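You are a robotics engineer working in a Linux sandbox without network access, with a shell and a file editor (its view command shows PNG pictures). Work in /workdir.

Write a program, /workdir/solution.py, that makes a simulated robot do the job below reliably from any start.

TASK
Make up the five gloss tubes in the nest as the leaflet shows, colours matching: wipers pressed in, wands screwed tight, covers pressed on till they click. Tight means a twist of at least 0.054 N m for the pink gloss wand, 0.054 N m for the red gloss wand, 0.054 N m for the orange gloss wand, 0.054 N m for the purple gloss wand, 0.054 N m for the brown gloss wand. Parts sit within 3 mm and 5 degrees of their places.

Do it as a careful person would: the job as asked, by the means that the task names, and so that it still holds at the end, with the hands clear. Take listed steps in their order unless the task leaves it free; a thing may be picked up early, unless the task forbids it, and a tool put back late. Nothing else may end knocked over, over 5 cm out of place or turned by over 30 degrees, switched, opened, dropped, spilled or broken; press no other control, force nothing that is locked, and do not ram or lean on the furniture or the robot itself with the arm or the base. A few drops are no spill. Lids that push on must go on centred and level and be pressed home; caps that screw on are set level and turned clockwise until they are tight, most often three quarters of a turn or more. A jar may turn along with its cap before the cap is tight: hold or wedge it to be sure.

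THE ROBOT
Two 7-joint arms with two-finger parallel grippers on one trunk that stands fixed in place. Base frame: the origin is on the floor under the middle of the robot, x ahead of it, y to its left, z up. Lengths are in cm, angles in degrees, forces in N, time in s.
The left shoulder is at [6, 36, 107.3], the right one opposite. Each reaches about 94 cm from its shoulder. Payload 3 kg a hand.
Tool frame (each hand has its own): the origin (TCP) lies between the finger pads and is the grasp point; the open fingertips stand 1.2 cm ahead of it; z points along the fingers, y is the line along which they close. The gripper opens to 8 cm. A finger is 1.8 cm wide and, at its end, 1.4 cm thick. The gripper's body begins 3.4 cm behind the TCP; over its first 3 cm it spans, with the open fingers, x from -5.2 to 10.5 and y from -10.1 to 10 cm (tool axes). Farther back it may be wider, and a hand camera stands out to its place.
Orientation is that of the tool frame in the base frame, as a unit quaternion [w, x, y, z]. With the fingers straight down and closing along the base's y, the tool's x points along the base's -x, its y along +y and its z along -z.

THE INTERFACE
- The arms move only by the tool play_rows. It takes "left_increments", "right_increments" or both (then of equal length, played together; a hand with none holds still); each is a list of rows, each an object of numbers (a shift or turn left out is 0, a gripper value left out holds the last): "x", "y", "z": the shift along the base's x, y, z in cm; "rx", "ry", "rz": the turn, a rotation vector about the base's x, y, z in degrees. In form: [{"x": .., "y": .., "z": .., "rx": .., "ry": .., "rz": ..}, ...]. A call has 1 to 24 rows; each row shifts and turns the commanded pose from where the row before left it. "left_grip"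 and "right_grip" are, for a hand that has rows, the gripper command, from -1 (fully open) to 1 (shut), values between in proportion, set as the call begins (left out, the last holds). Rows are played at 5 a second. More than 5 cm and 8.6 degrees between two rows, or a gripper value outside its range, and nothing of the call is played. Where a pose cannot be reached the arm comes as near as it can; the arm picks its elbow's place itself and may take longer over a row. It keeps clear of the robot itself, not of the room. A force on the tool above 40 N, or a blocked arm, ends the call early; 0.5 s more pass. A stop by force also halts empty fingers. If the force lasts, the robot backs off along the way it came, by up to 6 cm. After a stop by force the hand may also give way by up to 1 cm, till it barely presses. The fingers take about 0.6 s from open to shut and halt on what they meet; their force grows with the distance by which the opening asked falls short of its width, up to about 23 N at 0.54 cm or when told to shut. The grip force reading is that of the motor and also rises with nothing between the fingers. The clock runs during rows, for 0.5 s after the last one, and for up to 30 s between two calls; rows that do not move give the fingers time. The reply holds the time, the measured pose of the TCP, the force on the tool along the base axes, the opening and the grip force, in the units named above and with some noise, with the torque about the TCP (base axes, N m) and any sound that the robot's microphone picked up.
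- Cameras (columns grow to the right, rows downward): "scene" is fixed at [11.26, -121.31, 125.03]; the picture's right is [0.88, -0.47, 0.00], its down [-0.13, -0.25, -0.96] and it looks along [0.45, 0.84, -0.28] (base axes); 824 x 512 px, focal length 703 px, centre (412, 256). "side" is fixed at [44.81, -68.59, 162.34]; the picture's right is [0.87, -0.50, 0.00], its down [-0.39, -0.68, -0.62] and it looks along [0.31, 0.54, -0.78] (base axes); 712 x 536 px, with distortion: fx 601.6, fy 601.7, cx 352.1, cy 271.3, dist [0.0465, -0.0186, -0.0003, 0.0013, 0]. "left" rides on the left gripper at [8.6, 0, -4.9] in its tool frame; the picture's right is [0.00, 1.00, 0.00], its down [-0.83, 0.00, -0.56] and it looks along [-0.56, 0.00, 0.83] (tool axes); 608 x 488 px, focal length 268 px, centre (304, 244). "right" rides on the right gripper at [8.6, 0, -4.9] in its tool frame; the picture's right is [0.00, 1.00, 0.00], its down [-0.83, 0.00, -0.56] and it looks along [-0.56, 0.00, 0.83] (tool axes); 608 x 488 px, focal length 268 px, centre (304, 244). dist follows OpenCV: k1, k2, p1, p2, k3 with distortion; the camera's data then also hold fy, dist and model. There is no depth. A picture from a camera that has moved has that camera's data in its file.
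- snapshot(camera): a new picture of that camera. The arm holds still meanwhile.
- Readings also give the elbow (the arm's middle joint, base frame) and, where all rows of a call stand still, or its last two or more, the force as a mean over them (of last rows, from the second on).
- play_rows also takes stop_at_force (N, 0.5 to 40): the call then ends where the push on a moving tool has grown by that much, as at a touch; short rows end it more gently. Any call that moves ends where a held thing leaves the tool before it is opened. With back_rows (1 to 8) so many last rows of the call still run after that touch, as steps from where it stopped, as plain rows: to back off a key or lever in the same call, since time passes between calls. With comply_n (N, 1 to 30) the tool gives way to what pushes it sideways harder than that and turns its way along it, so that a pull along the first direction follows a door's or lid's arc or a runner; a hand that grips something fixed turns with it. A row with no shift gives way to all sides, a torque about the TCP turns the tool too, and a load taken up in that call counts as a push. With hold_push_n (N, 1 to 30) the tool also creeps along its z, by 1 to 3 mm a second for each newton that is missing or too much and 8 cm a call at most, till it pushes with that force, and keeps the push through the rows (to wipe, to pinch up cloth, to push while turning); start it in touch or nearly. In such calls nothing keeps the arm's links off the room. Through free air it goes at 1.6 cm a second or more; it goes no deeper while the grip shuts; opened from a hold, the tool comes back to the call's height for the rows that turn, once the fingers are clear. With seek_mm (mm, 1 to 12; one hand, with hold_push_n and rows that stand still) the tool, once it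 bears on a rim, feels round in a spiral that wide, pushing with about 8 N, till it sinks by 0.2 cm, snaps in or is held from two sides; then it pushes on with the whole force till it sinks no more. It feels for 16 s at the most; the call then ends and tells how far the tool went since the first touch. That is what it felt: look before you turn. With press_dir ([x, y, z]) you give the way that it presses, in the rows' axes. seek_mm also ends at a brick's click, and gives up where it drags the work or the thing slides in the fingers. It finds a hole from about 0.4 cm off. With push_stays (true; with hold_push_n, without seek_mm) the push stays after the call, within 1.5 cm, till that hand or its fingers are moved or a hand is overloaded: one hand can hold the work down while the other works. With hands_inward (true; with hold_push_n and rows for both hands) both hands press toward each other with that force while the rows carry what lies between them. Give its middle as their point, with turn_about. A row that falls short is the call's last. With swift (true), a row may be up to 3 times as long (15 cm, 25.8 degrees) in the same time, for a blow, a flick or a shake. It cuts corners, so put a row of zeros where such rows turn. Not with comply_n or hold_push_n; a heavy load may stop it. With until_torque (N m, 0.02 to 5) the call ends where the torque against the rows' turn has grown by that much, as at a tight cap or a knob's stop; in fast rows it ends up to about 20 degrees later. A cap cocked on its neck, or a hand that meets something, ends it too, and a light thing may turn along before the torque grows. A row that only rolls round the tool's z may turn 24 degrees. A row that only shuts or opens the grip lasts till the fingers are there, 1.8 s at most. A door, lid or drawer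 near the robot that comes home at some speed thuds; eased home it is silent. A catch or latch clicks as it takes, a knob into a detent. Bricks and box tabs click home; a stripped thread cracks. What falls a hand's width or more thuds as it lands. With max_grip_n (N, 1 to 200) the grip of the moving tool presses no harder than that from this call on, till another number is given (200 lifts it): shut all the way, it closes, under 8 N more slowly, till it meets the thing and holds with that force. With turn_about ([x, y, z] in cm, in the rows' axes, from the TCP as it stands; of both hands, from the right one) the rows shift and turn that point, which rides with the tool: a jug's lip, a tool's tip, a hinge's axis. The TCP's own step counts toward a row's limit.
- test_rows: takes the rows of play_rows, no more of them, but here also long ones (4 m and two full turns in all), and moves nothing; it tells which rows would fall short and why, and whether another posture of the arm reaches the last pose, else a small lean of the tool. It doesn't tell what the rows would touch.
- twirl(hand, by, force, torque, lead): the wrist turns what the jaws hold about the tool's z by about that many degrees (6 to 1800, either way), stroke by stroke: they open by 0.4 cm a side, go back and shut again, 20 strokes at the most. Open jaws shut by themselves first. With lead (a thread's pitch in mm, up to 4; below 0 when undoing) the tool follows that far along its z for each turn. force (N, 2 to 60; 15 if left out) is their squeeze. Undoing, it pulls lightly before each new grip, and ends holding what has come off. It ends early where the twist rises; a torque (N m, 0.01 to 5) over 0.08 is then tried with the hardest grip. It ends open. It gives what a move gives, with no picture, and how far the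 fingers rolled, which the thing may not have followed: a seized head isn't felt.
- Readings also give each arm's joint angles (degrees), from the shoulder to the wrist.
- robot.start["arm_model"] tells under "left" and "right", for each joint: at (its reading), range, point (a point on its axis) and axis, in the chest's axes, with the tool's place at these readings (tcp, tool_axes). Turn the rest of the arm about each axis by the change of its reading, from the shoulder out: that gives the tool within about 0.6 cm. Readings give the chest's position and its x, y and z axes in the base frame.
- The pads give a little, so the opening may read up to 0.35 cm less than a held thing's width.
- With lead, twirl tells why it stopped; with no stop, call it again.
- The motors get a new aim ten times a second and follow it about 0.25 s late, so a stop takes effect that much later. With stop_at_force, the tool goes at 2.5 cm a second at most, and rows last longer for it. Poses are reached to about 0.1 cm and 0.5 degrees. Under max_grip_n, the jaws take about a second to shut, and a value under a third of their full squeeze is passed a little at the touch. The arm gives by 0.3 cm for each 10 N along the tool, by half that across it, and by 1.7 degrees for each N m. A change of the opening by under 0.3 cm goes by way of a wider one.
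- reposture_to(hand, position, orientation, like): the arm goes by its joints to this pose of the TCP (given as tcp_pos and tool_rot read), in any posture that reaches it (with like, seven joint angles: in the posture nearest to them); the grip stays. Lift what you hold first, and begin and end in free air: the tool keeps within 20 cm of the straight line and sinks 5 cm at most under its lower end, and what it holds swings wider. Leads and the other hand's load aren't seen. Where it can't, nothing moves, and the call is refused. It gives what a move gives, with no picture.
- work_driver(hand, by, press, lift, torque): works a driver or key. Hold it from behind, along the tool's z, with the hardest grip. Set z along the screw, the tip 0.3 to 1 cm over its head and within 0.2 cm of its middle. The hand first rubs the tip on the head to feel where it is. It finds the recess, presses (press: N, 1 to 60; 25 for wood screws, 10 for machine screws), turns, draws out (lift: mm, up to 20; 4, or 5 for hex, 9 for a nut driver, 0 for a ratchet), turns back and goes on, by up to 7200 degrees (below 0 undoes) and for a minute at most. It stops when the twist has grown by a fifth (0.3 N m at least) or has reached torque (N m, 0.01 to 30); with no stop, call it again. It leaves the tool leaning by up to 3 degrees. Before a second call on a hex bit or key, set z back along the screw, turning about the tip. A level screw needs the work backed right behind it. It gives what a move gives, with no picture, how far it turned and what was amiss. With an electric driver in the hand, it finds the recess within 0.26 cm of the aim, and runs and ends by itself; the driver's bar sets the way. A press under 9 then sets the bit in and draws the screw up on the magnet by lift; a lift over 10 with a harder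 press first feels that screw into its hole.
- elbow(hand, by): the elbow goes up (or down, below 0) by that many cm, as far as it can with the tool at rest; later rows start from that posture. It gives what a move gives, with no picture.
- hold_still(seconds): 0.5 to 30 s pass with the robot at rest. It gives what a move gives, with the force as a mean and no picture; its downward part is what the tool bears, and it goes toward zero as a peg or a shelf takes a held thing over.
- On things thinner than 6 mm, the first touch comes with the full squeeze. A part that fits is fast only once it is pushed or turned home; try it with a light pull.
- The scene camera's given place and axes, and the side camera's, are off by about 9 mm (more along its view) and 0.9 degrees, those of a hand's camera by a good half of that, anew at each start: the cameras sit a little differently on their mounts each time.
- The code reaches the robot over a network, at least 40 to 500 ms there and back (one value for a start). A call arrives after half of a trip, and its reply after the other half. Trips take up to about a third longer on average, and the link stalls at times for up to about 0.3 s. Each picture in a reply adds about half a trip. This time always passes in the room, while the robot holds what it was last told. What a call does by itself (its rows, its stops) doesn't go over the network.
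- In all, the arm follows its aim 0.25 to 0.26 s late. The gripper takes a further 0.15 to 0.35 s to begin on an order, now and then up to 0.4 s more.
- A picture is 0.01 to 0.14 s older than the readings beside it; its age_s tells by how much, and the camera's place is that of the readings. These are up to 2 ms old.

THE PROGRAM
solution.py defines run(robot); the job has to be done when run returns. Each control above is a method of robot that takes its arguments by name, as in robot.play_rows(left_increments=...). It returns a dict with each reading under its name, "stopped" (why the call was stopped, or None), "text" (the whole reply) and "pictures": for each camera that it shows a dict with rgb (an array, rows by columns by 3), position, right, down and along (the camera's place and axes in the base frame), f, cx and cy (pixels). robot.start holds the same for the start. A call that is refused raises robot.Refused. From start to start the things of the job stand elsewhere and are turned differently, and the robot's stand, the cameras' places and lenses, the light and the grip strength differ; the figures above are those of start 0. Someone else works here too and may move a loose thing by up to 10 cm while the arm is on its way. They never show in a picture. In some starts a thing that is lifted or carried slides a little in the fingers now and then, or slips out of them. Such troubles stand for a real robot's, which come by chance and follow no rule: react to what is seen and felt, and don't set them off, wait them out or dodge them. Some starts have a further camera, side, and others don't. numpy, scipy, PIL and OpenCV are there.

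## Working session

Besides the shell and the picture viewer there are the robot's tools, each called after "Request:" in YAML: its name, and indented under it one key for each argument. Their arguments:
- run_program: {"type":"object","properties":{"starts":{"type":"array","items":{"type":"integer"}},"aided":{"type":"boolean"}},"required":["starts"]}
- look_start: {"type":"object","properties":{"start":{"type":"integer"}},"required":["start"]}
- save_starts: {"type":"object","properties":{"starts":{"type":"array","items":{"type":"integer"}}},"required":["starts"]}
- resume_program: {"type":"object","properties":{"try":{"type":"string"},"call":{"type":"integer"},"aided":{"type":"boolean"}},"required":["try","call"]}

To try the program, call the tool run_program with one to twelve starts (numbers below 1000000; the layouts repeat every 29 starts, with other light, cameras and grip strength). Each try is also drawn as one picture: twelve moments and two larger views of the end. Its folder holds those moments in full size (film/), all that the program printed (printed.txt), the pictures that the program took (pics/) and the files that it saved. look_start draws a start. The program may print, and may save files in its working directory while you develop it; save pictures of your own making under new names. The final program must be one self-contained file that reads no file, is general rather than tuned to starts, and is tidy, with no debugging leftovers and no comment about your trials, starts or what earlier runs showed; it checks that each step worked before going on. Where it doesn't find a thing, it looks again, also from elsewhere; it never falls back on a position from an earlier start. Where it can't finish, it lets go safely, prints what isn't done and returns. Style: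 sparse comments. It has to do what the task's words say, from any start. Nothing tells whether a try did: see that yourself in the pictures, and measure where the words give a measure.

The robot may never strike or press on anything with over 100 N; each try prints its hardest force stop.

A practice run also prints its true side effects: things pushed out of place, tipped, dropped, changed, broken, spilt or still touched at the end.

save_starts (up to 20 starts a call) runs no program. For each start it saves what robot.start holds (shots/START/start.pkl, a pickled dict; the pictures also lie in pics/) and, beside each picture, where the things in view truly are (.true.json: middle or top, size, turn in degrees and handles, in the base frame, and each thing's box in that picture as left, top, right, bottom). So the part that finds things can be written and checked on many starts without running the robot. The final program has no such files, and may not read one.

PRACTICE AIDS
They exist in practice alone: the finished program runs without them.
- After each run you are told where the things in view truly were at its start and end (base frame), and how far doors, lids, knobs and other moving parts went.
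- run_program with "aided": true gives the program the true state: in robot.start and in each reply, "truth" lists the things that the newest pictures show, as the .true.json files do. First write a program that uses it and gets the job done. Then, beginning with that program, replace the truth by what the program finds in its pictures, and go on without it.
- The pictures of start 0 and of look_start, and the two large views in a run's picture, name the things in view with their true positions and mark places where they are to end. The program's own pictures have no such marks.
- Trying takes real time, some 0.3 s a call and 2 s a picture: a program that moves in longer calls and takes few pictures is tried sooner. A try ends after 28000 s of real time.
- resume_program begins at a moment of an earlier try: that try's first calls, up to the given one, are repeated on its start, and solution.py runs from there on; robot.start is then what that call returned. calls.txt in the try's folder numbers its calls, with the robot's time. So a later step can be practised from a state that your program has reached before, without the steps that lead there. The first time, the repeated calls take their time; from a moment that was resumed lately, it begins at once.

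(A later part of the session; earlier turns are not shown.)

```bash
cd /workdir && ls && wc -l src/*.py && cat src/10_basics.py src/15_parts.py src/20_arm.py
```

```text
dev
pics
runs
shots
solution.py
src
start0
trace.txt
view
  137 src/10_basics.py
   85 src/15_parts.py
  288 src/20_arm.py
   92 src/30_board.py
  251 src/40_find.py
   90 src/50_plan.py
  185 src/60_cell.py
  304 src/70_job.py
 1432 total
"""Makes up five lip gloss tubes in the nest: tubes, wipers, wands, covers.

Lengths are in cm and angles in degrees. Parts and tools share one kind of pose:
a position, a yaw about the vertical and a lean about the level y axis that results.
"""
import copy
import functools
import itertools
import math
from contextlib import suppress
from dataclasses import dataclass, replace

import cv2
import numpy as np
from scipy import ndimage
from scipy.optimize import least_squares, linear_sum_assignment
from scipy.spatial.transform import Rotation

UP = np.array([0.0, 0.0, 1.0])
FINGERS_DOWN = np.diag([-1.0, 1.0, -1.0])


# ---------------------------------------------------------------- geometry

def wrap(angle, period=360.0):
    return (angle + period / 2) % period - period / 2


def unit(v):
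    return v / (np.linalg.norm(v, axis=-1, keepdims=True) + 1e-12)


def ramp(values, zero, one):
    return np.clip((values - zero) / (one - zero), 0, 1)


def turn_matrix(vector):
    return Rotation.from_rotvec(vector, degrees=True).as_matrix()


def turn_between(first, second):
    return Rotation.from_matrix(second @ first.T).as_rotvec(degrees=True)


class Pose:
    def __init__(self, pos, yaw=0.0, lean=0.0):
        self.pos, self.yaw, self.lean = np.array(pos, float), float(yaw), float(lean)
        cy, sy = math.cos(math.radians(yaw)), math.sin(math.radians(yaw))
        cl, sl = math.cos(math.radians(lean)), math.sin(math.radians(lean))
        self.axes = np.array([[cy * cl, -sy, cy * sl], [sy * cl, cy, sy * sl], [-sl, 0.0, cl]])

    def out(self, points):
        return np.asarray(points, float) @ self.axes.T + self.pos

    def into(self, points):
        return (np.asarray(points, float) - self.pos) @ self.axes

    def shifted(self, by):
        return Pose(self.pos + by, self.yaw, self.lean)

    def raised(self, by):
        return self.shifted(by * UP)

    def at_height(self, z):
        return self.raised(z - self.pos[2])

    def carrying(self, held):
        return Pose(self.out(held.pos), self.yaw, self.lean + held.lean)

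    def carrier(self, held):
        """The tool's pose that puts a thing, held so, at this pose."""
        return Pose(Pose(self.pos, self.yaw, self.lean - held.lean).out(-held.pos), self.yaw, wrap(self.lean - held.lean))

    @property
    def plumb(self):
        return abs(self.axes[2, 2]) > 0.999


class Box:
    def __init__(self, pose, low, high):
        low, high = np.array(low, float), np.array(high, float)
        self.pose = Pose(pose.out((low + high) / 2), pose.yaw, pose.lean)
        self.half = np.abs(high - low) / 2

    def corners(self, grow=0.0):
        signs = np.array(list(itertools.product((-1, 1), repeat=3)))
        return self.pose.out(signs * (self.half + grow))

    def distance(self, points):
        over = np.abs(self.pose.into(points)) - self.half
        return np.linalg.norm(np.maximum(over, 0), axis=-1) + np.minimum(over.max(-1), 0)

    def skin(self, spacing):
        ticks = [np.linspace(-h, h, math.ceil(2 * h / spacing) + 1) for h in self.half]
        grid = np.stack(np.meshgrid(*ticks), -1).reshape(-1, 3)
        return self.pose.out(grid[(np.abs(grid) > self.half - 1e-6).any(1)])

    def hides(self, eye, points):
        start = self.pose.into(eye)
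        way = self.pose.into(points) - start + 1e-9
        first, second = (-self.half - start) / way, (self.half - start) / way
        enter, leave = np.minimum(first, second).max(-1), np.maximum(first, second).min(-1)
        return (enter < leave) & (enter < 0.995) & (leave > 0)


ORIGIN = Pose((0, 0, 0))


# ---------------------------------------------------------------- the workstation
# Board frame: from the middle of the board's top, x toward the leaflet.

BOARD_HEIGHT_GUESS = 76.0
BOARD_TINT = (0.33, 0.41, 0.51)
BOARD = ((-16, -35, -0.9), (16, 35, 0))
BENCH = ((-20.5, -53, -30), (55, 100, -0.9))
NEST = ((-1.5, -13.5, 0), (5.5, 13.5, 3.3))
WAND_RACK = ((-12.8, -23.1, 0), (12.8, -19.9, 6))
TUBE_RACK = ((-12.5, 19.7, 0), (12.5, 23.3, 1.6))
SUPPORTS = (BENCH, BOARD, NEST, WAND_RACK, TUBE_RACK)
BIN = ((28.5, -50, -0.9), (55, -27.5, 17))
PRESS = [((8, 42.5, -0.9), (30, 46.5, 1.5)), ((8.5, 50, -0.9), (40, 100, 14))]
PEGS = [((x - r, y - r, 0), (x + r, y + r, top)) for x in (-10, -5, 0, 5, 10)
        for y, r, top in ((29.5, 0.55, 1.2), (-30, 0.8, 0.3))]
POCKETS = [(2.0, y, 0.8) for y in (10, 5, 0, -5, -10)]
WIPER_PINS = [(x, 29.5, 1.2) for x in (-10, -5, 0, 5, 10)]
NEST_LABELS = [((-1.35, y - 2.1, 3.3), (0.19, y + 2.1, 3.3)) for _, y, _ in POCKETS]
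BOARD_LABELS = [((-15.27, y - 2.76, 0), (-13.75, y + 2.76, 0.1)) for y in (29.5, 21.5, -21.5, -30)]
SEARCH = ((-21, -53, -0.5), (34, 53, 10))


def supports(board):
    return [Box(board, *shape) for shape in SUPPORTS]


def furniture(board):
    leaflet = Box(Pose(board.out((19.3, 0, -0.9)), board.yaw, 30), (0, -17, -3), (15, 26.5, 33))
    return supports(board) + [leaflet, Box(board, *BIN)]


# ---------------------------------------------------------------- the parts
# A part's frame has its origin at the end that goes down, and z along its axis.

def prism(ring, low, high):
    return np.array([(x, y, z) for z in (low, high) for x, y in ring])


def cylinder(radius, low, high):
    return prism([(radius * math.cos(a), radius * math.sin(a)) for a in np.arange(24) * math.pi / 12], low, high)


def square_bar(half, bevel, length):
    inner, signs = half - bevel, list(itertools.product((-1, 1), repeat=2))
    sides = [(sx * x, sy * y) for sx, sy in signs for x, y in ((half, inner), (inner, half))]
    return np.r_[prism(sides, bevel, length - bevel), prism(np.multiply(signs, inner), 0, length)]


@dataclass(eq=False)
class Kind:
    name: str
    solids: list  # convex; the first is its bulk
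    rims: tuple  # radii of the circles on its top
    leans: tuple  # those at which it comes to rest
    width: float
    length: float
    grip: float  # height of the point that is gripped
    pad: float  # how far ahead of the TCP that point lies
    mouth: float  # its origin's height over the pocket's floor as it enters
    seat: float  # when it is let go
    home: float  # and when it is fast
    push: float  # the force, in N, with which it is set in
    squeeze: float = 200

    @property
    def middle(self):
        return self.solids[0].mean(0)

    @property
    def corners(self):
        return np.concatenate(self.solids + [[(0, 0, 0)]])

    @property
    def slide(self):
        """How far it can slide down and still be held."""
        return self.length - self.grip + 1.1 - self.pad


TUBE = Kind("tube", [square_bar(0.99, 0.09, 6.2), cylinder(0.68, 6.2, 7.4)], rims=(0.6,), leans=(0,),
            width=2.0, length=7.4, grip=4.9, pad=0.0, mouth=2.5, seat=0.0, home=0.0, push=7)
WIPER = Kind("wiper", [cylinder(0.47, 0, 1.0), cylinder(0.65, 1.0, 1.15)], rims=(0.66, 0.43), leans=(0, 81, 180),
             width=1.3, length=1.15, grip=1.08, pad=0.8, mouth=7.4, seat=6.75, home=6.4, push=4.5, squeeze=13)
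WAND = Kind("wand", [cylinder(0.9, 5.5, 7.6), cylinder(0.26, 2.3, 5.5)], rims=(0.885,), leans=(0, 25, 47, 70, 90, 115, 180),
            width=1.8, length=7.6, grip=6.6, pad=0.3, mouth=7.55, seat=1.3, home=0.7, push=3)
COVER = Kind("cover", [cylinder(1.08, 0, 3.4)], rims=(1.07,), leans=(0, 90),
             width=2.15, length=3.4, grip=2.1, pad=0.2, mouth=8.3, seat=6.3, home=6.2, push=4)
KINDS = (TUBE, WIPER, WAND, COVER)

# In the order of the nest's labels: hue, its spread, and least saturation in linear light.
COLOURS = {"pink": (-20, 12, 0.36), "red": (0, 7, 0.45), "orange": (16, 9, 0.6),
           "purple": (-98, 25, 0.36), "brown": (14, 11, 0.26)}
GOLD = (33, 11, 0.55)


@dataclass(eq=False)
class Part:
    kind: Kind
    colour: str
    pose: Pose = None  # None while its place is not known
    slot: int = None  # the pocket that it has been set into
    fast: bool = False

    def __str__(self):
        return f"{self.colour} {self.kind.name}"

    @property
    def middle(self):
        return self.pose.out(self.kind.middle)

    def centred(self, middle, yaw, lean):
        return replace(self, pose=Pose(Pose(middle, yaw, lean).out(-self.kind.middle), yaw, lean))

    def boxes(self, grow=0.0):
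        return [Box(self.pose, solid.min(0) - grow, solid.max(0) + grow) for solid in self.kind.solids]

# ---------------------------------------------------------------- pictures

class View:
    """A hand camera's picture; mount is the correction to the camera's stated place."""

    def __init__(self, picture, arm):
        self.arm, self.tool, self.opening = arm, arm.pose, arm.opening
        self.light = (picture["rgb"].astype(np.float32) / 255) ** 2.2
        self.size = np.array(self.light.shape[1::-1])
        self.focal = picture["f"]
        self.centre = np.array([picture["cx"], picture["cy"]]) - 0.5
        self.stated_eye = np.array(picture["position"], float)
        self.stated_axes = np.array([picture[k] for k in ("right", "down", "along")], float).T
        self.masks = {}
        self.set_mount(arm.mount)

    def set_mount(self, mount):
        self.eye = self.stated_eye + self.stated_axes @ mount[:3]
        self.axes = self.stated_axes @ turn_matrix(mount[3:])

    def from_hand(self):
        """The same picture, with the tool's frame as the world."""
        view = copy.copy(self)
        view.eye, view.axes, view.tool = self.tool.into(self.eye), self.tool.axes.T @ self.axes, ORIGIN
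        return view

    def project(self, points):
        local = (points - self.eye) @ self.axes
        return local[..., :2] / np.maximum(local[..., 2:], 0.3) * self.focal + self.centre

    def shows(self, points, blockers=(), margin=3):
        pixels = self.project(points)
        seen = ((pixels > margin) & (pixels < self.size - 1 - margin)).all(-1)
        seen &= (points - self.eye) @ self.axes[:, 2] > 2
        for box in finger_boxes(self.tool, self.opening, 0.12) + list(blockers):
            seen[seen] = ~box.hides(self.eye, points[seen])
        return seen

    def sample(self, pixels, image=None):
        grid = np.atleast_3d(pixels[None] if pixels.ndim == 2 else pixels).astype(np.float32)
        image = self.light if image is None else image
        values = cv2.remap(image, grid, None, cv2.INTER_LINEAR, borderMode=cv2.BORDER_REPLICATE)
        return values[0] if pixels.ndim == 2 else values

    def profiles(self, pixels, normals, reach, image=None):
        """The values along each normal, with their offsets in pixels."""
        offsets = np.arange(-reach - 2, reach + 2.01, 0.25)
        return offsets, self.sample(pixels[:, None] + offsets[:, None] * normals[:, None], image)

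    def hsv(self):
        balanced = cv2.GaussianBlur(self.light, (3, 3), 0.6) / self.arm.white + 0.004
        return cv2.cvtColor(balanced.astype(np.float32), cv2.COLOR_RGB2HSV)

    def hsv_at(self, points):
        columns, rows = np.clip(np.round(self.project(points)), 0, self.size - 1).astype(int).T
        return self.hsv[rows, columns].T

    def mask(self, colour):
        """How much each pixel looks like the colour, from 0 to 1."""
        if colour not in self.masks:
            hue, saturation, _ = cv2.split(self.hsv)
            middle, spread, least = GOLD if colour == "gold" else COLOURS[colour]
            self.masks[colour] = ramp(np.abs(wrap(hue - middle)) / spread, 1.3, 0.8) * ramp(saturation - least, -0.1, 0.1)
        return self.masks[colour]

    def whiteness(self):
        return np.log(self.hsv[..., 2] * (1 - self.hsv[..., 1]) + 0.05)

    def silhouette(self, part):
        """An image that falls by 1 or more across the part's outline."""
        if str(part) not in self.masks:
            image = 3 * self.whiteness if part.kind is WIPER else self.mask(part.colour)
            if part.kind is COVER:
                image = cv2.morphologyEx(np.maximum(image, self.mask("gold")), cv2.MORPH_CLOSE, np.ones((3, 3)))
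            self.masks[str(part)] = image
        return self.masks[str(part)]


def slope(profiles):
    return ndimage.gaussian_filter1d(profiles, 2.4, axis=1, order=1, mode="nearest") * 4


def peaks(offsets, strength, preference=1.0):
    """Offset and height of the best local maximum in each row."""
    crest = np.zeros(strength.shape, bool)
    crest[:, 8:-8] = ((strength >= np.roll(strength, 1, 1)) & (strength > np.roll(strength, -1, 1)))[:, 8:-8]
    rows = np.arange(len(strength))
    best = np.clip(np.argmax(strength * crest * preference, 1), 1, len(offsets) - 2)
    before, at, after = (strength[rows, best + k] for k in (-1, 0, 1))
    fine = np.clip((before - after) / (2 * (before - 2 * at + after) - 1e-12), -1, 1)
    return offsets[best] + 0.25 * fine, at * crest[rows, best], best


# ---------------------------------------------------------------- the arms
# A tool's pose has z from the fingertips to the wrist and the camera on its -x side.

HAND = [((-2.0, -10.2, 3.4), (2.0, 10.2, 11)), ((-3.3, -4, 7), (3.3, 4, 11)), ((2, -1.6, 4.5), (5.3, 1.6, 8.5)),
        ((-10.5, -1.6, 4.4), (-6.5, 1.6, 8.2)), ((-6.5, -1, 6), (-2, 1, 9))]
CAMERA = (-8.6, 0, 4.9)
WRIST = ((-6, -9, 11), (6, 9, 27))
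STILL = [np.zeros(6)]
JAW_GAP, WIDEST = 0.9, 8.0
THREAD_LEAD_MM = 2.8


class Setback(Exception):
    """A step did not work; it may be tried again."""


def finger_boxes(tool, opening, grow=0.0):
    boxes = []
    for side in (-1, 1):
        for half, inner, outer, low, high in ((0.9, 0.0, 1.45, -1.2, 1.2), (1.05, 0.6, 2.6, 1.2, 3.8)):
            boxes.append(Box(tool, (-half - grow, side * (opening / 2 + inner - grow), low - grow),
                             (half + grow, side * (opening / 2 + outer + grow), high + grow)))
    return boxes


@functools.lru_cache(maxsize=None)
def hand_skin(opening):
    """Points on the hand in its own frame, and the room to leave around each."""
    groups = [(box.skin(0.5), 0.1) for box in finger_boxes(ORIGIN, opening)]
    groups += [(Box(ORIGIN, *shape).skin(1.1), 0.6) for shape in HAND] + [(Box(ORIGIN, *WRIST).skin(3), 1.5)]
    return np.concatenate([skin for skin, _ in groups]), np.concatenate([[room] * len(skin) for skin, room in groups])


def crowding(tool, opening, obstacles):
    """Zero for a hand in the open, infinite for one that would touch."""
    skin, room = hand_skin(opening)
    points, total = tool.out(skin), 0.0
    for box in obstacles:
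        near = np.flatnonzero(np.abs(points[:, 2] - box.pose.pos[2]) < np.abs(box.pose.axes[2]) @ box.half + 2.7)
        if len(near) and box.distance(tool.pos) < 32:
            gap = (box.distance(points[near]) - room[near]).min()
            if gap < 0:
                return math.inf
            total += max(0.0, 1.2 - gap) ** 2
    return total


class Arm:
    def __init__(self, robot, name, readings):
        self.robot, self.name, self.readings = robot, name, readings
        self.side = 1 if name == "left" else -1
        self.shoulder = np.add(readings["chest position"], readings["arm_model"][name]["point"][0])
        self.rest = Pose(self.shoulder + (32, 14 * self.side, 3), -20 * self.side)
        self.posture = list(readings[name + "_joint angles"])
        self.mount, self.white = np.zeros(6), np.ones(3)
        self.load = self.held = None
        self.heard, self.barred = "", []
        self.aim, self.aim_axes, self.samples = self.pose.pos, self.axes, 1

    def call(self, control, **arguments):
        try:
            reply = getattr(self.robot, control)(**arguments)
        except self.robot.Refused as refusal:
            raise Setback(f"{control} was refused: {refusal}") from refusal
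        self.readings.update(reply)
        self.heard += " ".join(line for line in reply["text"].splitlines() if line.startswith("heard"))
        return reply

    @property
    def opening(self):
        return self.readings[self.name + "_opening"]

    @property
    def axes(self):
        w, x, y, z = self.readings[self.name + "_tool_rot"]
        return Rotation.from_quat([x, y, z, w]).as_matrix() @ FINGERS_DOWN

    @property
    def pose(self):
        axes = self.axes
        return Pose(self.readings[self.name + "_tcp_pos"], math.degrees(math.atan2(-axes[0, 1], axes[1, 1])),
                    math.degrees(math.atan2(-axes[2, 0], axes[2, 2])))

    def easy_yaw(self, pose):
        """The yaw that would put the last joint in the middle of its range."""
        dx, dy, _ = pose.out(10 * UP) - self.shoulder
        return math.degrees(math.atan2(dy, dx)) - 45 * self.side

    def strain(self, pose):
        """Zero for an easy pose, infinite for one out of reach."""
        flange, axis = pose.out(20.7 * UP) - self.shoulder, pose.axes[:, 2]
        stretch = np.linalg.norm(flange - 8.8 * unit(flange - axis * (flange @ axis)))
        twist = abs(wrap(pose.yaw - self.easy_yaw(pose)))
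        beside_other_arm = np.linalg.norm(flange[:2] + (0, 2 * self.shoulder[1])) < 19
        if not 24 < stretch < 70.6 or twist > 152 or beside_other_arm:
            return math.inf
        return float(2 * ramp(stretch, 65, 70.6) ** 2 + ramp(stretch, 34, 24) + twist / 500 + ramp(twist, 115, 152)
                     + 2 * ramp(-unit(flange) @ axis, 0.8, 1.0))

    def is_barred(self, pose):
        """Whether the pose is like one that has proved out of reach."""
        return any(np.linalg.norm(pose.out(10 * UP) - bad.out(10 * UP)) < 1.5 and abs(wrap(pose.yaw - bad.yaw)) < 40
                   for bad in self.barred)

    def between(self, start, goal, step=4.0, turn=8.0):
        """Poses up to the goal, turning the way round that the wrist can follow."""
        first, last = (np.r_[pose.pos, self.easy_yaw(pose) + wrap(pose.yaw - self.easy_yaw(pose)), pose.lean]
                       for pose in (start, goal))
        way = last - first
        count = max(1, math.ceil(np.linalg.norm(way[:3]) / step), math.ceil(np.linalg.norm(way[3:]) / turn))
        return [Pose(values[:3], *values[3:]) for values in np.linspace(first, last, count + 1)[1:]]

    def rows_through(self, poses, step=4.0, turn=8.0):
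        rows, pos, axes = [], self.aim, self.aim_axes
        for start, goal in zip([self.pose, *poses], poses):
            for pose in self.between(start, goal, step, turn):
                swing = turn_between(axes, pose.axes)
                swing *= min(1.0, 1.06 * turn / (np.linalg.norm(swing) + 1e-9))
                rows.append(np.r_[pose.pos - pos, swing])
                pos, axes = pose.pos, turn_matrix(swing) @ axes
        return rows

    def increments(self, rows):
        return {self.name + "_increments": [dict(zip(("x", "y", "z", "rx", "ry", "rz"), row.tolist())) for row in rows]}

    def track(self, rows=None):
        """Estimates the commanded pose, about which the measured one scatters; without rows, from scratch."""
        for row in rows or []:
            self.aim, self.aim_axes = self.aim + row[:3], turn_matrix(row[3:]) @ self.aim_axes
        miss, swing = self.pose.pos - self.aim, turn_between(self.aim_axes, self.axes)
        if rows is None or np.linalg.norm(miss) > 0.45 or np.linalg.norm(swing) > 2:
            self.samples = 0
        if not self.samples or np.any(rows):
            self.samples = min(self.samples + 1, 5)
            self.aim, self.aim_axes = self.aim + miss / self.samples, turn_matrix(swing / self.samples) @ self.aim_axes

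    def can_follow(self, poses):
        for scale in itertools.count(1):
            rows = self.rows_through(poses, 4.0 * scale, 8.0 * scale)
            if len(rows) <= 24:
                return "fall short" not in self.call("test_rows", **self.increments(rows))["text"]

    def play(self, rows, width=None, **options):
        """Plays the rows; tells whether they ran to their end."""
        if width is not None:
            options[self.name + "_grip"] = float(1 - 2 * min(width, WIDEST) / WIDEST)
        for first in range(0, len(rows), 24):
            batch = rows[first:first + 24]
            stopped = self.call("play_rows", **self.increments(batch), **options)["stopped"]
            self.track(None if stopped else batch)
            if self.load and self.opening < 0.3:
                self.load.pose, self.load = None, None
                raise Setback("it slipped out of the fingers")
            if stopped:
                return False
        return True

    def move(self, *poses, step=4.0, **options):
        if not self.play(self.rows_through(poses, step) + STILL * 2, **options):
            raise Setback(f"the {self.name} arm was stopped: {self.readings['stopped']}")
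        if np.linalg.norm(self.pose.pos - poses[-1].pos) > 1.0:
            raise Setback(f"the {self.name} arm fell short")

    def feel(self, goal, force, step):
        """Goes toward the goal until a touch; tells whether there was one."""
        return not self.play(self.rows_through([goal], step) + STILL, stop_at_force=force)

    def twirl(self, by):
        self.call("twirl", hand=self.name, by=by, force=15, torque=0.08, lead=math.copysign(THREAD_LEAD_MM, by))
        self.track()

    def twist(self):
        """The torque about the vertical, as a mean."""
        readings = [self.call("hold_still", seconds=0.5)[self.name + "_torque"][2] for _ in range(3)]
        return float(np.mean(readings))

    def reposture(self):
        x, y, z, w = Rotation.from_matrix(self.rest.axes @ FINGERS_DOWN).as_quat().tolist()
        with suppress(Setback):
            self.call("reposture_to", hand=self.name, position=self.rest.pos.tolist(), orientation=[w, x, y, z], like=self.posture)
            self.track()

    def jaws(self, width, force=200):
        self.play(STILL * 6, width, max_grip_n=force)

    def grasp(self, force):
        """Shuts softly, so that thin rims do not bite into the pads, and then squeezes."""
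        self.jaws(0, 7)
        self.jaws(None, force)

    def look(self):
        return View(self.call("snapshot", camera=self.name)["pictures"][self.name], self)
```

```bash
cd /workdir && cat src/70_job.py
```

```text
# ---------------------------------------------------------------- the job

NUDGES = [(0, 0)] * 3 + [(0.1, 0), (-0.1, 0), (0, 0.1), (0, -0.1), (0.22, 0), (-0.22, 0), (0.36, 0), (-0.36, 0)]
TIGHT_NM = 0.054
SKEWS = (0, 20, -20, 40, -40, 60, -60, 90)
TRIES = 4
STAGE = 50  # the cost of one more grasp
CLEAR = 0.15  # a place to put a part down is planned this far above the board
GIVE = 0.07  # how far the hand backs off after a touch


class Job(Cell):
    def spares(self, kind, slot):
        colour = "white" if kind is WIPER else list(COLOURS)[slot]
        return [part for part in self.others() if part.kind is kind and part.colour == colour and part.slot is None]

    def plan(self, part, target, slot=None, source=None, skew=0):
        """The best single grasp; with a skew, the jaws open wider and pinch the part at that angle."""
        before, after = (skewed(part.kind, pose, skew) for pose in (source or part.pose, target))
        opening = min(breadth(part.kind, skew) + JAW_GAP, WIDEST)
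        plan = best_plan(self.arms, replace(part, pose=before), after, opening,
                         self.obstacles(part), self.obstacles(part, *self.column(slot)), self.ceiling)
        return plan and replace(plan, skew=skew)

    def free_places(self, part, yaw, lean):
        """Poses with this yaw and lean in which the part has room on the board."""
        raised = [box for box in self.obstacles(part) if box.corners()[:, 2].max() > self.board.pos[2] + 0.1]
        turned = part.centred((0, 0, 0), yaw, lean).pose
        turned = turned.raised(CLEAR - turned.out(part.kind.corners)[:, 2].min())
        axis = turned.out(np.linspace(0, part.kind.length, 5)[:, None] * UP)
        for xs, ys in itertools.product(((-11, -9, -7), (10, 12)), ((-4, 0, 4), (-14, -11, -8), (8, 11, 14))):
            spots = self.board.out([(x, y, 0) for x in xs for y in ys])
            room = np.min([box.distance(spots[:, None] + axis) for box in raised], (0, 2))
            if room.max() > 2.2:
                yield turned.shifted(spots[room.argmax()])

    def remoteness(self, part, pose, slot, limit=math.inf):
        """The cost of going on from a pose: by fitting the part, else by standing it up, else by just taking it."""
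        stages = [[self.place(slot, part.kind.seat)], self.free_places(part, pose.yaw, 0), [pose]]
        for stage, targets in enumerate(stages):
            for target in targets if STAGE * stage < limit and (stage, part.kind) != (1, WAND) else ():
                plan = self.plan(part, target, None if stage else slot, pose)
                if plan:
                    return plan.cost + STAGE * stage
        return STAGE * len(stages)

    def plan_stopover(self, part, slot, skew):
        """A way to put the part down where it is a stage nearer to being fitted."""
        kind, lean = part.kind, part.pose.lean
        if skew and not 75 < abs(lean) < 105 or not self.plan(part, part.pose, skew=skew):
            return None
        if skew:
            leans = {lean: lean}  # as it is let go, and as it settles
        elif abs(lean) > 150:
            leans = {abs(lean) - 65: 90}
        elif kind is WIPER:
            leans = {max(abs(lean) - 65, 0): 0, lean: lean}
        else:
            leans = {rest: rest for rest in [0] * (kind is not WAND) + [90] * (abs(lean) > 25 or kind is WAND)}
        best, least = None, self.remoteness(part, part.pose, slot) // STAGE * STAGE
        for let_go, settled in leans.items():
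            for heading in range(0, 360, 45) if let_go else (0,):
                for stop in self.free_places(part, self.board.yaw + heading, let_go):
                    cost = self.remoteness(part, Pose(stop.pos - CLEAR * UP, stop.yaw, settled), slot, least)
                    first = cost < least and self.plan(part, stop, skew=skew)
                    if first and first.cost + cost < least:
                        best, least = first, first.cost + cost
        return best

    def choose(self, kind, slot, skews):
        """A part for the slot, a plan that the arm can follow, and whether that ends in the slot."""
        if not self.spares(kind, slot):
            raise Setback("it was not found")
        for _ in range(12):
            plans = [(self.plan(part, self.place(slot, kind.seat), slot), part) for part in self.spares(kind, slot)]
            direct, part = min(plans, key=lambda pair: pair[0].cost if pair[0] else math.inf)
            plan = direct or next(filter(None, (self.plan_stopover(part, slot, skew) for skew in skews)), None)
            if not plan:
                break
            self.make_room(plan.arm)
            beyond = [tool for tool in plan.tools if not self.route(plan.arm, tool)]
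            if not beyond:
                return part, plan, bool(direct)
            plan.arm.barred += beyond
        raise Setback("no hand can get at it")

    def measure(self, part, views):
        """Corrects the part's pose from close pictures; tells whether they show it there."""
        blockers = self.blockers(part)
        fit = fit_part(part, views, blockers, freedom_of(part), (min(0.35, part.kind.length / 5), 0.15, 0.08, 0.08))
        seen = likeness(fit, views, blockers) > SEEN and np.linalg.norm(fit.middle - part.middle) < 0.8
        part.pose = fit.pose if seen else None
        return seen

    def pick(self, part, plan):
        arm, kind = plan.arm, part.kind
        if not self.measure(part, self.look_over(arm, plan.tools[0], part.middle, plan.opening, not part.pose.plumb)):
            raise Setback("it is no longer where it was")
        source, part.pose = facing_like(kind, skewed(kind, part.pose, plan.skew), plan.source.yaw), None
        tool = source.carrier(plan.held)
        arm.move(tool.at_height(arm.pose.pos[2]))
        if arm.feel(tool.raised(0.6), 5, 0.5) or arm.feel(tool, 5, 0.2) and arm.pose.pos[2] > tool.pos[2] + 0.25:
            arm.barred.append(tool)
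            raise Setback("the fingers met something")
        arm.grasp(10 if plan.skew else kind.squeeze)
        if not kind.width - 0.5 < arm.opening < breadth(kind, plan.skew) + 0.15:
            arm.barred.append(tool)
            arm.jaws(plan.opening + 0.3)
            raise Setback("the fingers did not close on it")
        part.pose = source
        arm.load, arm.held = part, Pose(arm.pose.into(source.pos) * (1, 0, 1), 0, source.lean - arm.pose.lean)
        arm.move(tool.raised(1.2), step=0.4)
        arm.move(self.flying(arm, tool), step=1.5)

    def let_go(self, arm):
        part, arm.load = arm.load, None
        part.pose = arm.pose.carrying(arm.held)
        arm.jaws(max(part.kind.width, arm.opening) + JAW_GAP)
        self.rise(arm)

    def carry(self, arm, target):
        """Takes the load over the target, and looks whether it has slid in the fingers."""
        part, tool = arm.load, target.carrier(arm.held)
        if part.kind is WIPER or arm.opening > part.kind.width + 0.5:
            self.hover(arm, tool)
        else:
            arm.held = pose_in_hand(part, arm.held, self.look_over(arm, tool, target.pos))

    def put_down(self, arm, target):
        self.carry(arm, target)
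        part, tool = arm.load, target.carrier(arm.held)
        if arm.feel(tool.raised(1.8), 4, 0.4):
            raise Setback("the place to put it down is taken")
        arm.feel(tool.raised(-0.5), 2.5, 0.1)
        self.let_go(arm)
        part.pose = target.raised(-CLEAR)

    def insert(self, part, slot, plan):
        arm, kind, seat = plan.arm, part.kind, plan.target
        depth = kind.mouth - kind.seat
        self.carry(arm, seat)
        for nudge in NUDGES:
            tool = Pose(seat.out((*nudge, 0)), seat.yaw).carrier(arm.held)
            stages = [(depth + 0.8, 0.5), (depth + 0.3, 0.2), (depth - 0.5, 0.1)] + [(0.4, 0.3)] * (depth > 1) + [(-0.3, 0.1)]
            touched = any(arm.feel(tool.raised(height), kind.push, step) for height, step in stages)
            last = depth + 0.05
            while touched and 0.2 < arm.pose.pos[2] - tool.pos[2] < last - 0.1:
                last = arm.pose.pos[2] - tool.pos[2]
                touched = arm.feel(arm.pose.at_height(tool.pos[2] - 0.3), 1.4 * kind.push, 0.15)
            if arm.pose.pos[2] - tool.pos[2] < min(0.4 * depth, 0.8):
                self.let_go(arm)
                part.pose, part.slot = self.place(slot, kind.seat), slot
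                return
            arm.move(arm.pose.at_height(max(arm.pose.pos[2], tool.pos[2] + depth) + 0.7), step=0.5)
        raise Setback("it would not go in")

    def bring(self, kind, slot, skews):
        """Sets a part of this kind into the slot, by way of stopovers if one grasp cannot."""
        for _ in range(5):
            part, plan, direct = self.choose(kind, slot, skews)
            self.pick(part, plan)
            for arm in self.arms:
                arm.heard = ""
            if direct:
                self.insert(part, slot, plan)
                return
            self.put_down(plan.arm, plan.target)
            if plan.skew or plan.target.lean % 90:
                part.pose = None
                self.search()
        raise Setback("it could not be stood up")

    def stand_over(self, part, height, opening):
        """Brings an upright hand over a part in the nest; gives the arm and its pose at that height in the slot."""
        obstacles, spot = self.obstacles(*self.column(part.slot)), self.place(part.slot, height).pos
        tools = [(arm, Pose(spot, arm.pose.yaw + turn)) for arm in self.arms for turn in range(0, 360, 30)]

        def cost(arm, tool):
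            return arm.strain(tool) + crowding(tool, opening, obstacles) + len(arm.between(arm.pose, tool)) / 10

        for arm, tool in sorted(tools, key=lambda pair: cost(*pair))[:6]:
            if self.fly(arm, self.flying(arm, tool), opening):
                return arm, tool
        raise Setback("no hand gets over it")

    def press(self, part, force):
        """Presses on the part's top with shut fingers; gives how far it stands proud."""
        arm, tool = self.stand_over(part, part.kind.home + part.kind.length + 1.2, 0.0)
        arm.jaws(0)
        arm.feel(tool.raised(-1.0), force, 0.12)
        proud = arm.pose.pos[2] - tool.pos[2] - GIVE
        self.rise(arm)
        return proud

    def is_tight(self, arm):
        """Turns the cap on a little with a light grip, and feels whether it resists."""
        slack = arm.twist()
        arm.jaws(0, 12)
        for _ in range(6):
            arm.play([np.array([0, 0, 0, 0, 0, -1.5])] * 2 + STILL)
            tight = arm.twist() - slack > 1.6 * TIGHT_NM
            if tight:
                break
        arm.jaws(WAND.width + JAW_GAP)
        return tight

    def screw(self, part):
        arm, tool = self.stand_over(part, WAND.seat + WAND.grip + 0.5, WAND.width + JAW_GAP)
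        if arm.feel(tool.raised(1.0), 5, 0.4) or arm.feel(tool, 5, 0.3):
            raise Setback("the fingers met something")
        for _ in range(4):
            arm.twirl(900)
            tight = self.is_tight(arm)
            if tight:
                break
            arm.move(tool.raised(-0.2))
        self.rise(arm)
        return tight

    def snapped(self):
        return any(word in arm.heard for arm in self.arms for word in ("snap", "click"))

    def fasten(self, part):
        """Screws or presses the part home, and checks its height."""
        kind = part.kind
        if kind is WAND and not self.screw(part):
            raise Setback("it does not get tight")
        for force in (8, 18, 28):
            proud = self.press(part, force)
            if abs(proud) < 0.25 and (kind in (TUBE, WAND) or self.snapped()):
                part.pose, part.fast = self.place(part.slot, kind.home), True
                return
            if abs(proud) > 0.6:
                break
        raise Setback("it does not go home")

    def put_back(self, arm):
        """Frees the hand: its load goes where it came from, or else to a free place."""
        part, now = arm.load, arm.pose.carrying(arm.held)
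        for target in [part.pose, *self.free_places(part, now.yaw, now.lean)]:
            if arm.load:
                with suppress(Setback):
                    self.put_down(arm, target)
        if arm.load:
            raise Setback(f"the {part} could not be put back")
        part.pose = None

    def clear_hands(self):
        for arm in self.arms:
            with suppress(Setback):
                self.rise(arm)
            if arm.load:
                self.put_back(arm)

    def fit_all(self, kind):
        level = KINDS.index(kind)
        awkward_first = sorted(reversed(range(len(POCKETS))),
                               key=lambda slot: all(part.pose.plumb for part in self.spares(kind, slot)))
        for attempt, slot in itertools.product(range(TRIES), awkward_first):
            if sum(part.fast for part in self.column(slot)) == level:
                try:
                    if len(self.column(slot)) == level:
                        self.bring(kind, slot, SKEWS if attempt else SKEWS[:1])
                    self.fasten(self.column(slot)[-1])
                except Setback as setback:
                    print(f"{list(COLOURS)[slot]} {kind.name}: {setback}")
                    self.clear_hands()
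                    self.search()

    def inspect(self):
        views = self.survey()
        for part in self.others():
            if part.fast and part.kind in (TUBE, COVER):
                part.fast = self.shown(part, views)

    def work(self):
        self.identify(self.find_board())
        if not all(part.pose for part in self.parts):
            self.search()
        for kind in KINDS:
            self.fit_all(kind)
        self.inspect()

    def finish(self):
        for arm in self.arms if self.board else ():
            with suppress(Setback):
                if arm.load:
                    arm.feel(arm.pose.at_height(self.board.pos[2]), 3, 0.3)
                    self.let_go(arm)
                self.park(arm)
        undone = [f"{colour} {kind.name}" for slot, colour in enumerate(COLOURS) for kind in KINDS
                  if not any(part.fast and part.kind is kind for part in self.column(slot))]
        print(f"Not done: {', '.join(undone)}." if undone else "All five tubes are made up.")


def run(robot):
    job = Job(robot)
    try:
        job.work()
    except Setback as setback:
        print(f"Stopped: {setback}")
    job.finish()
```

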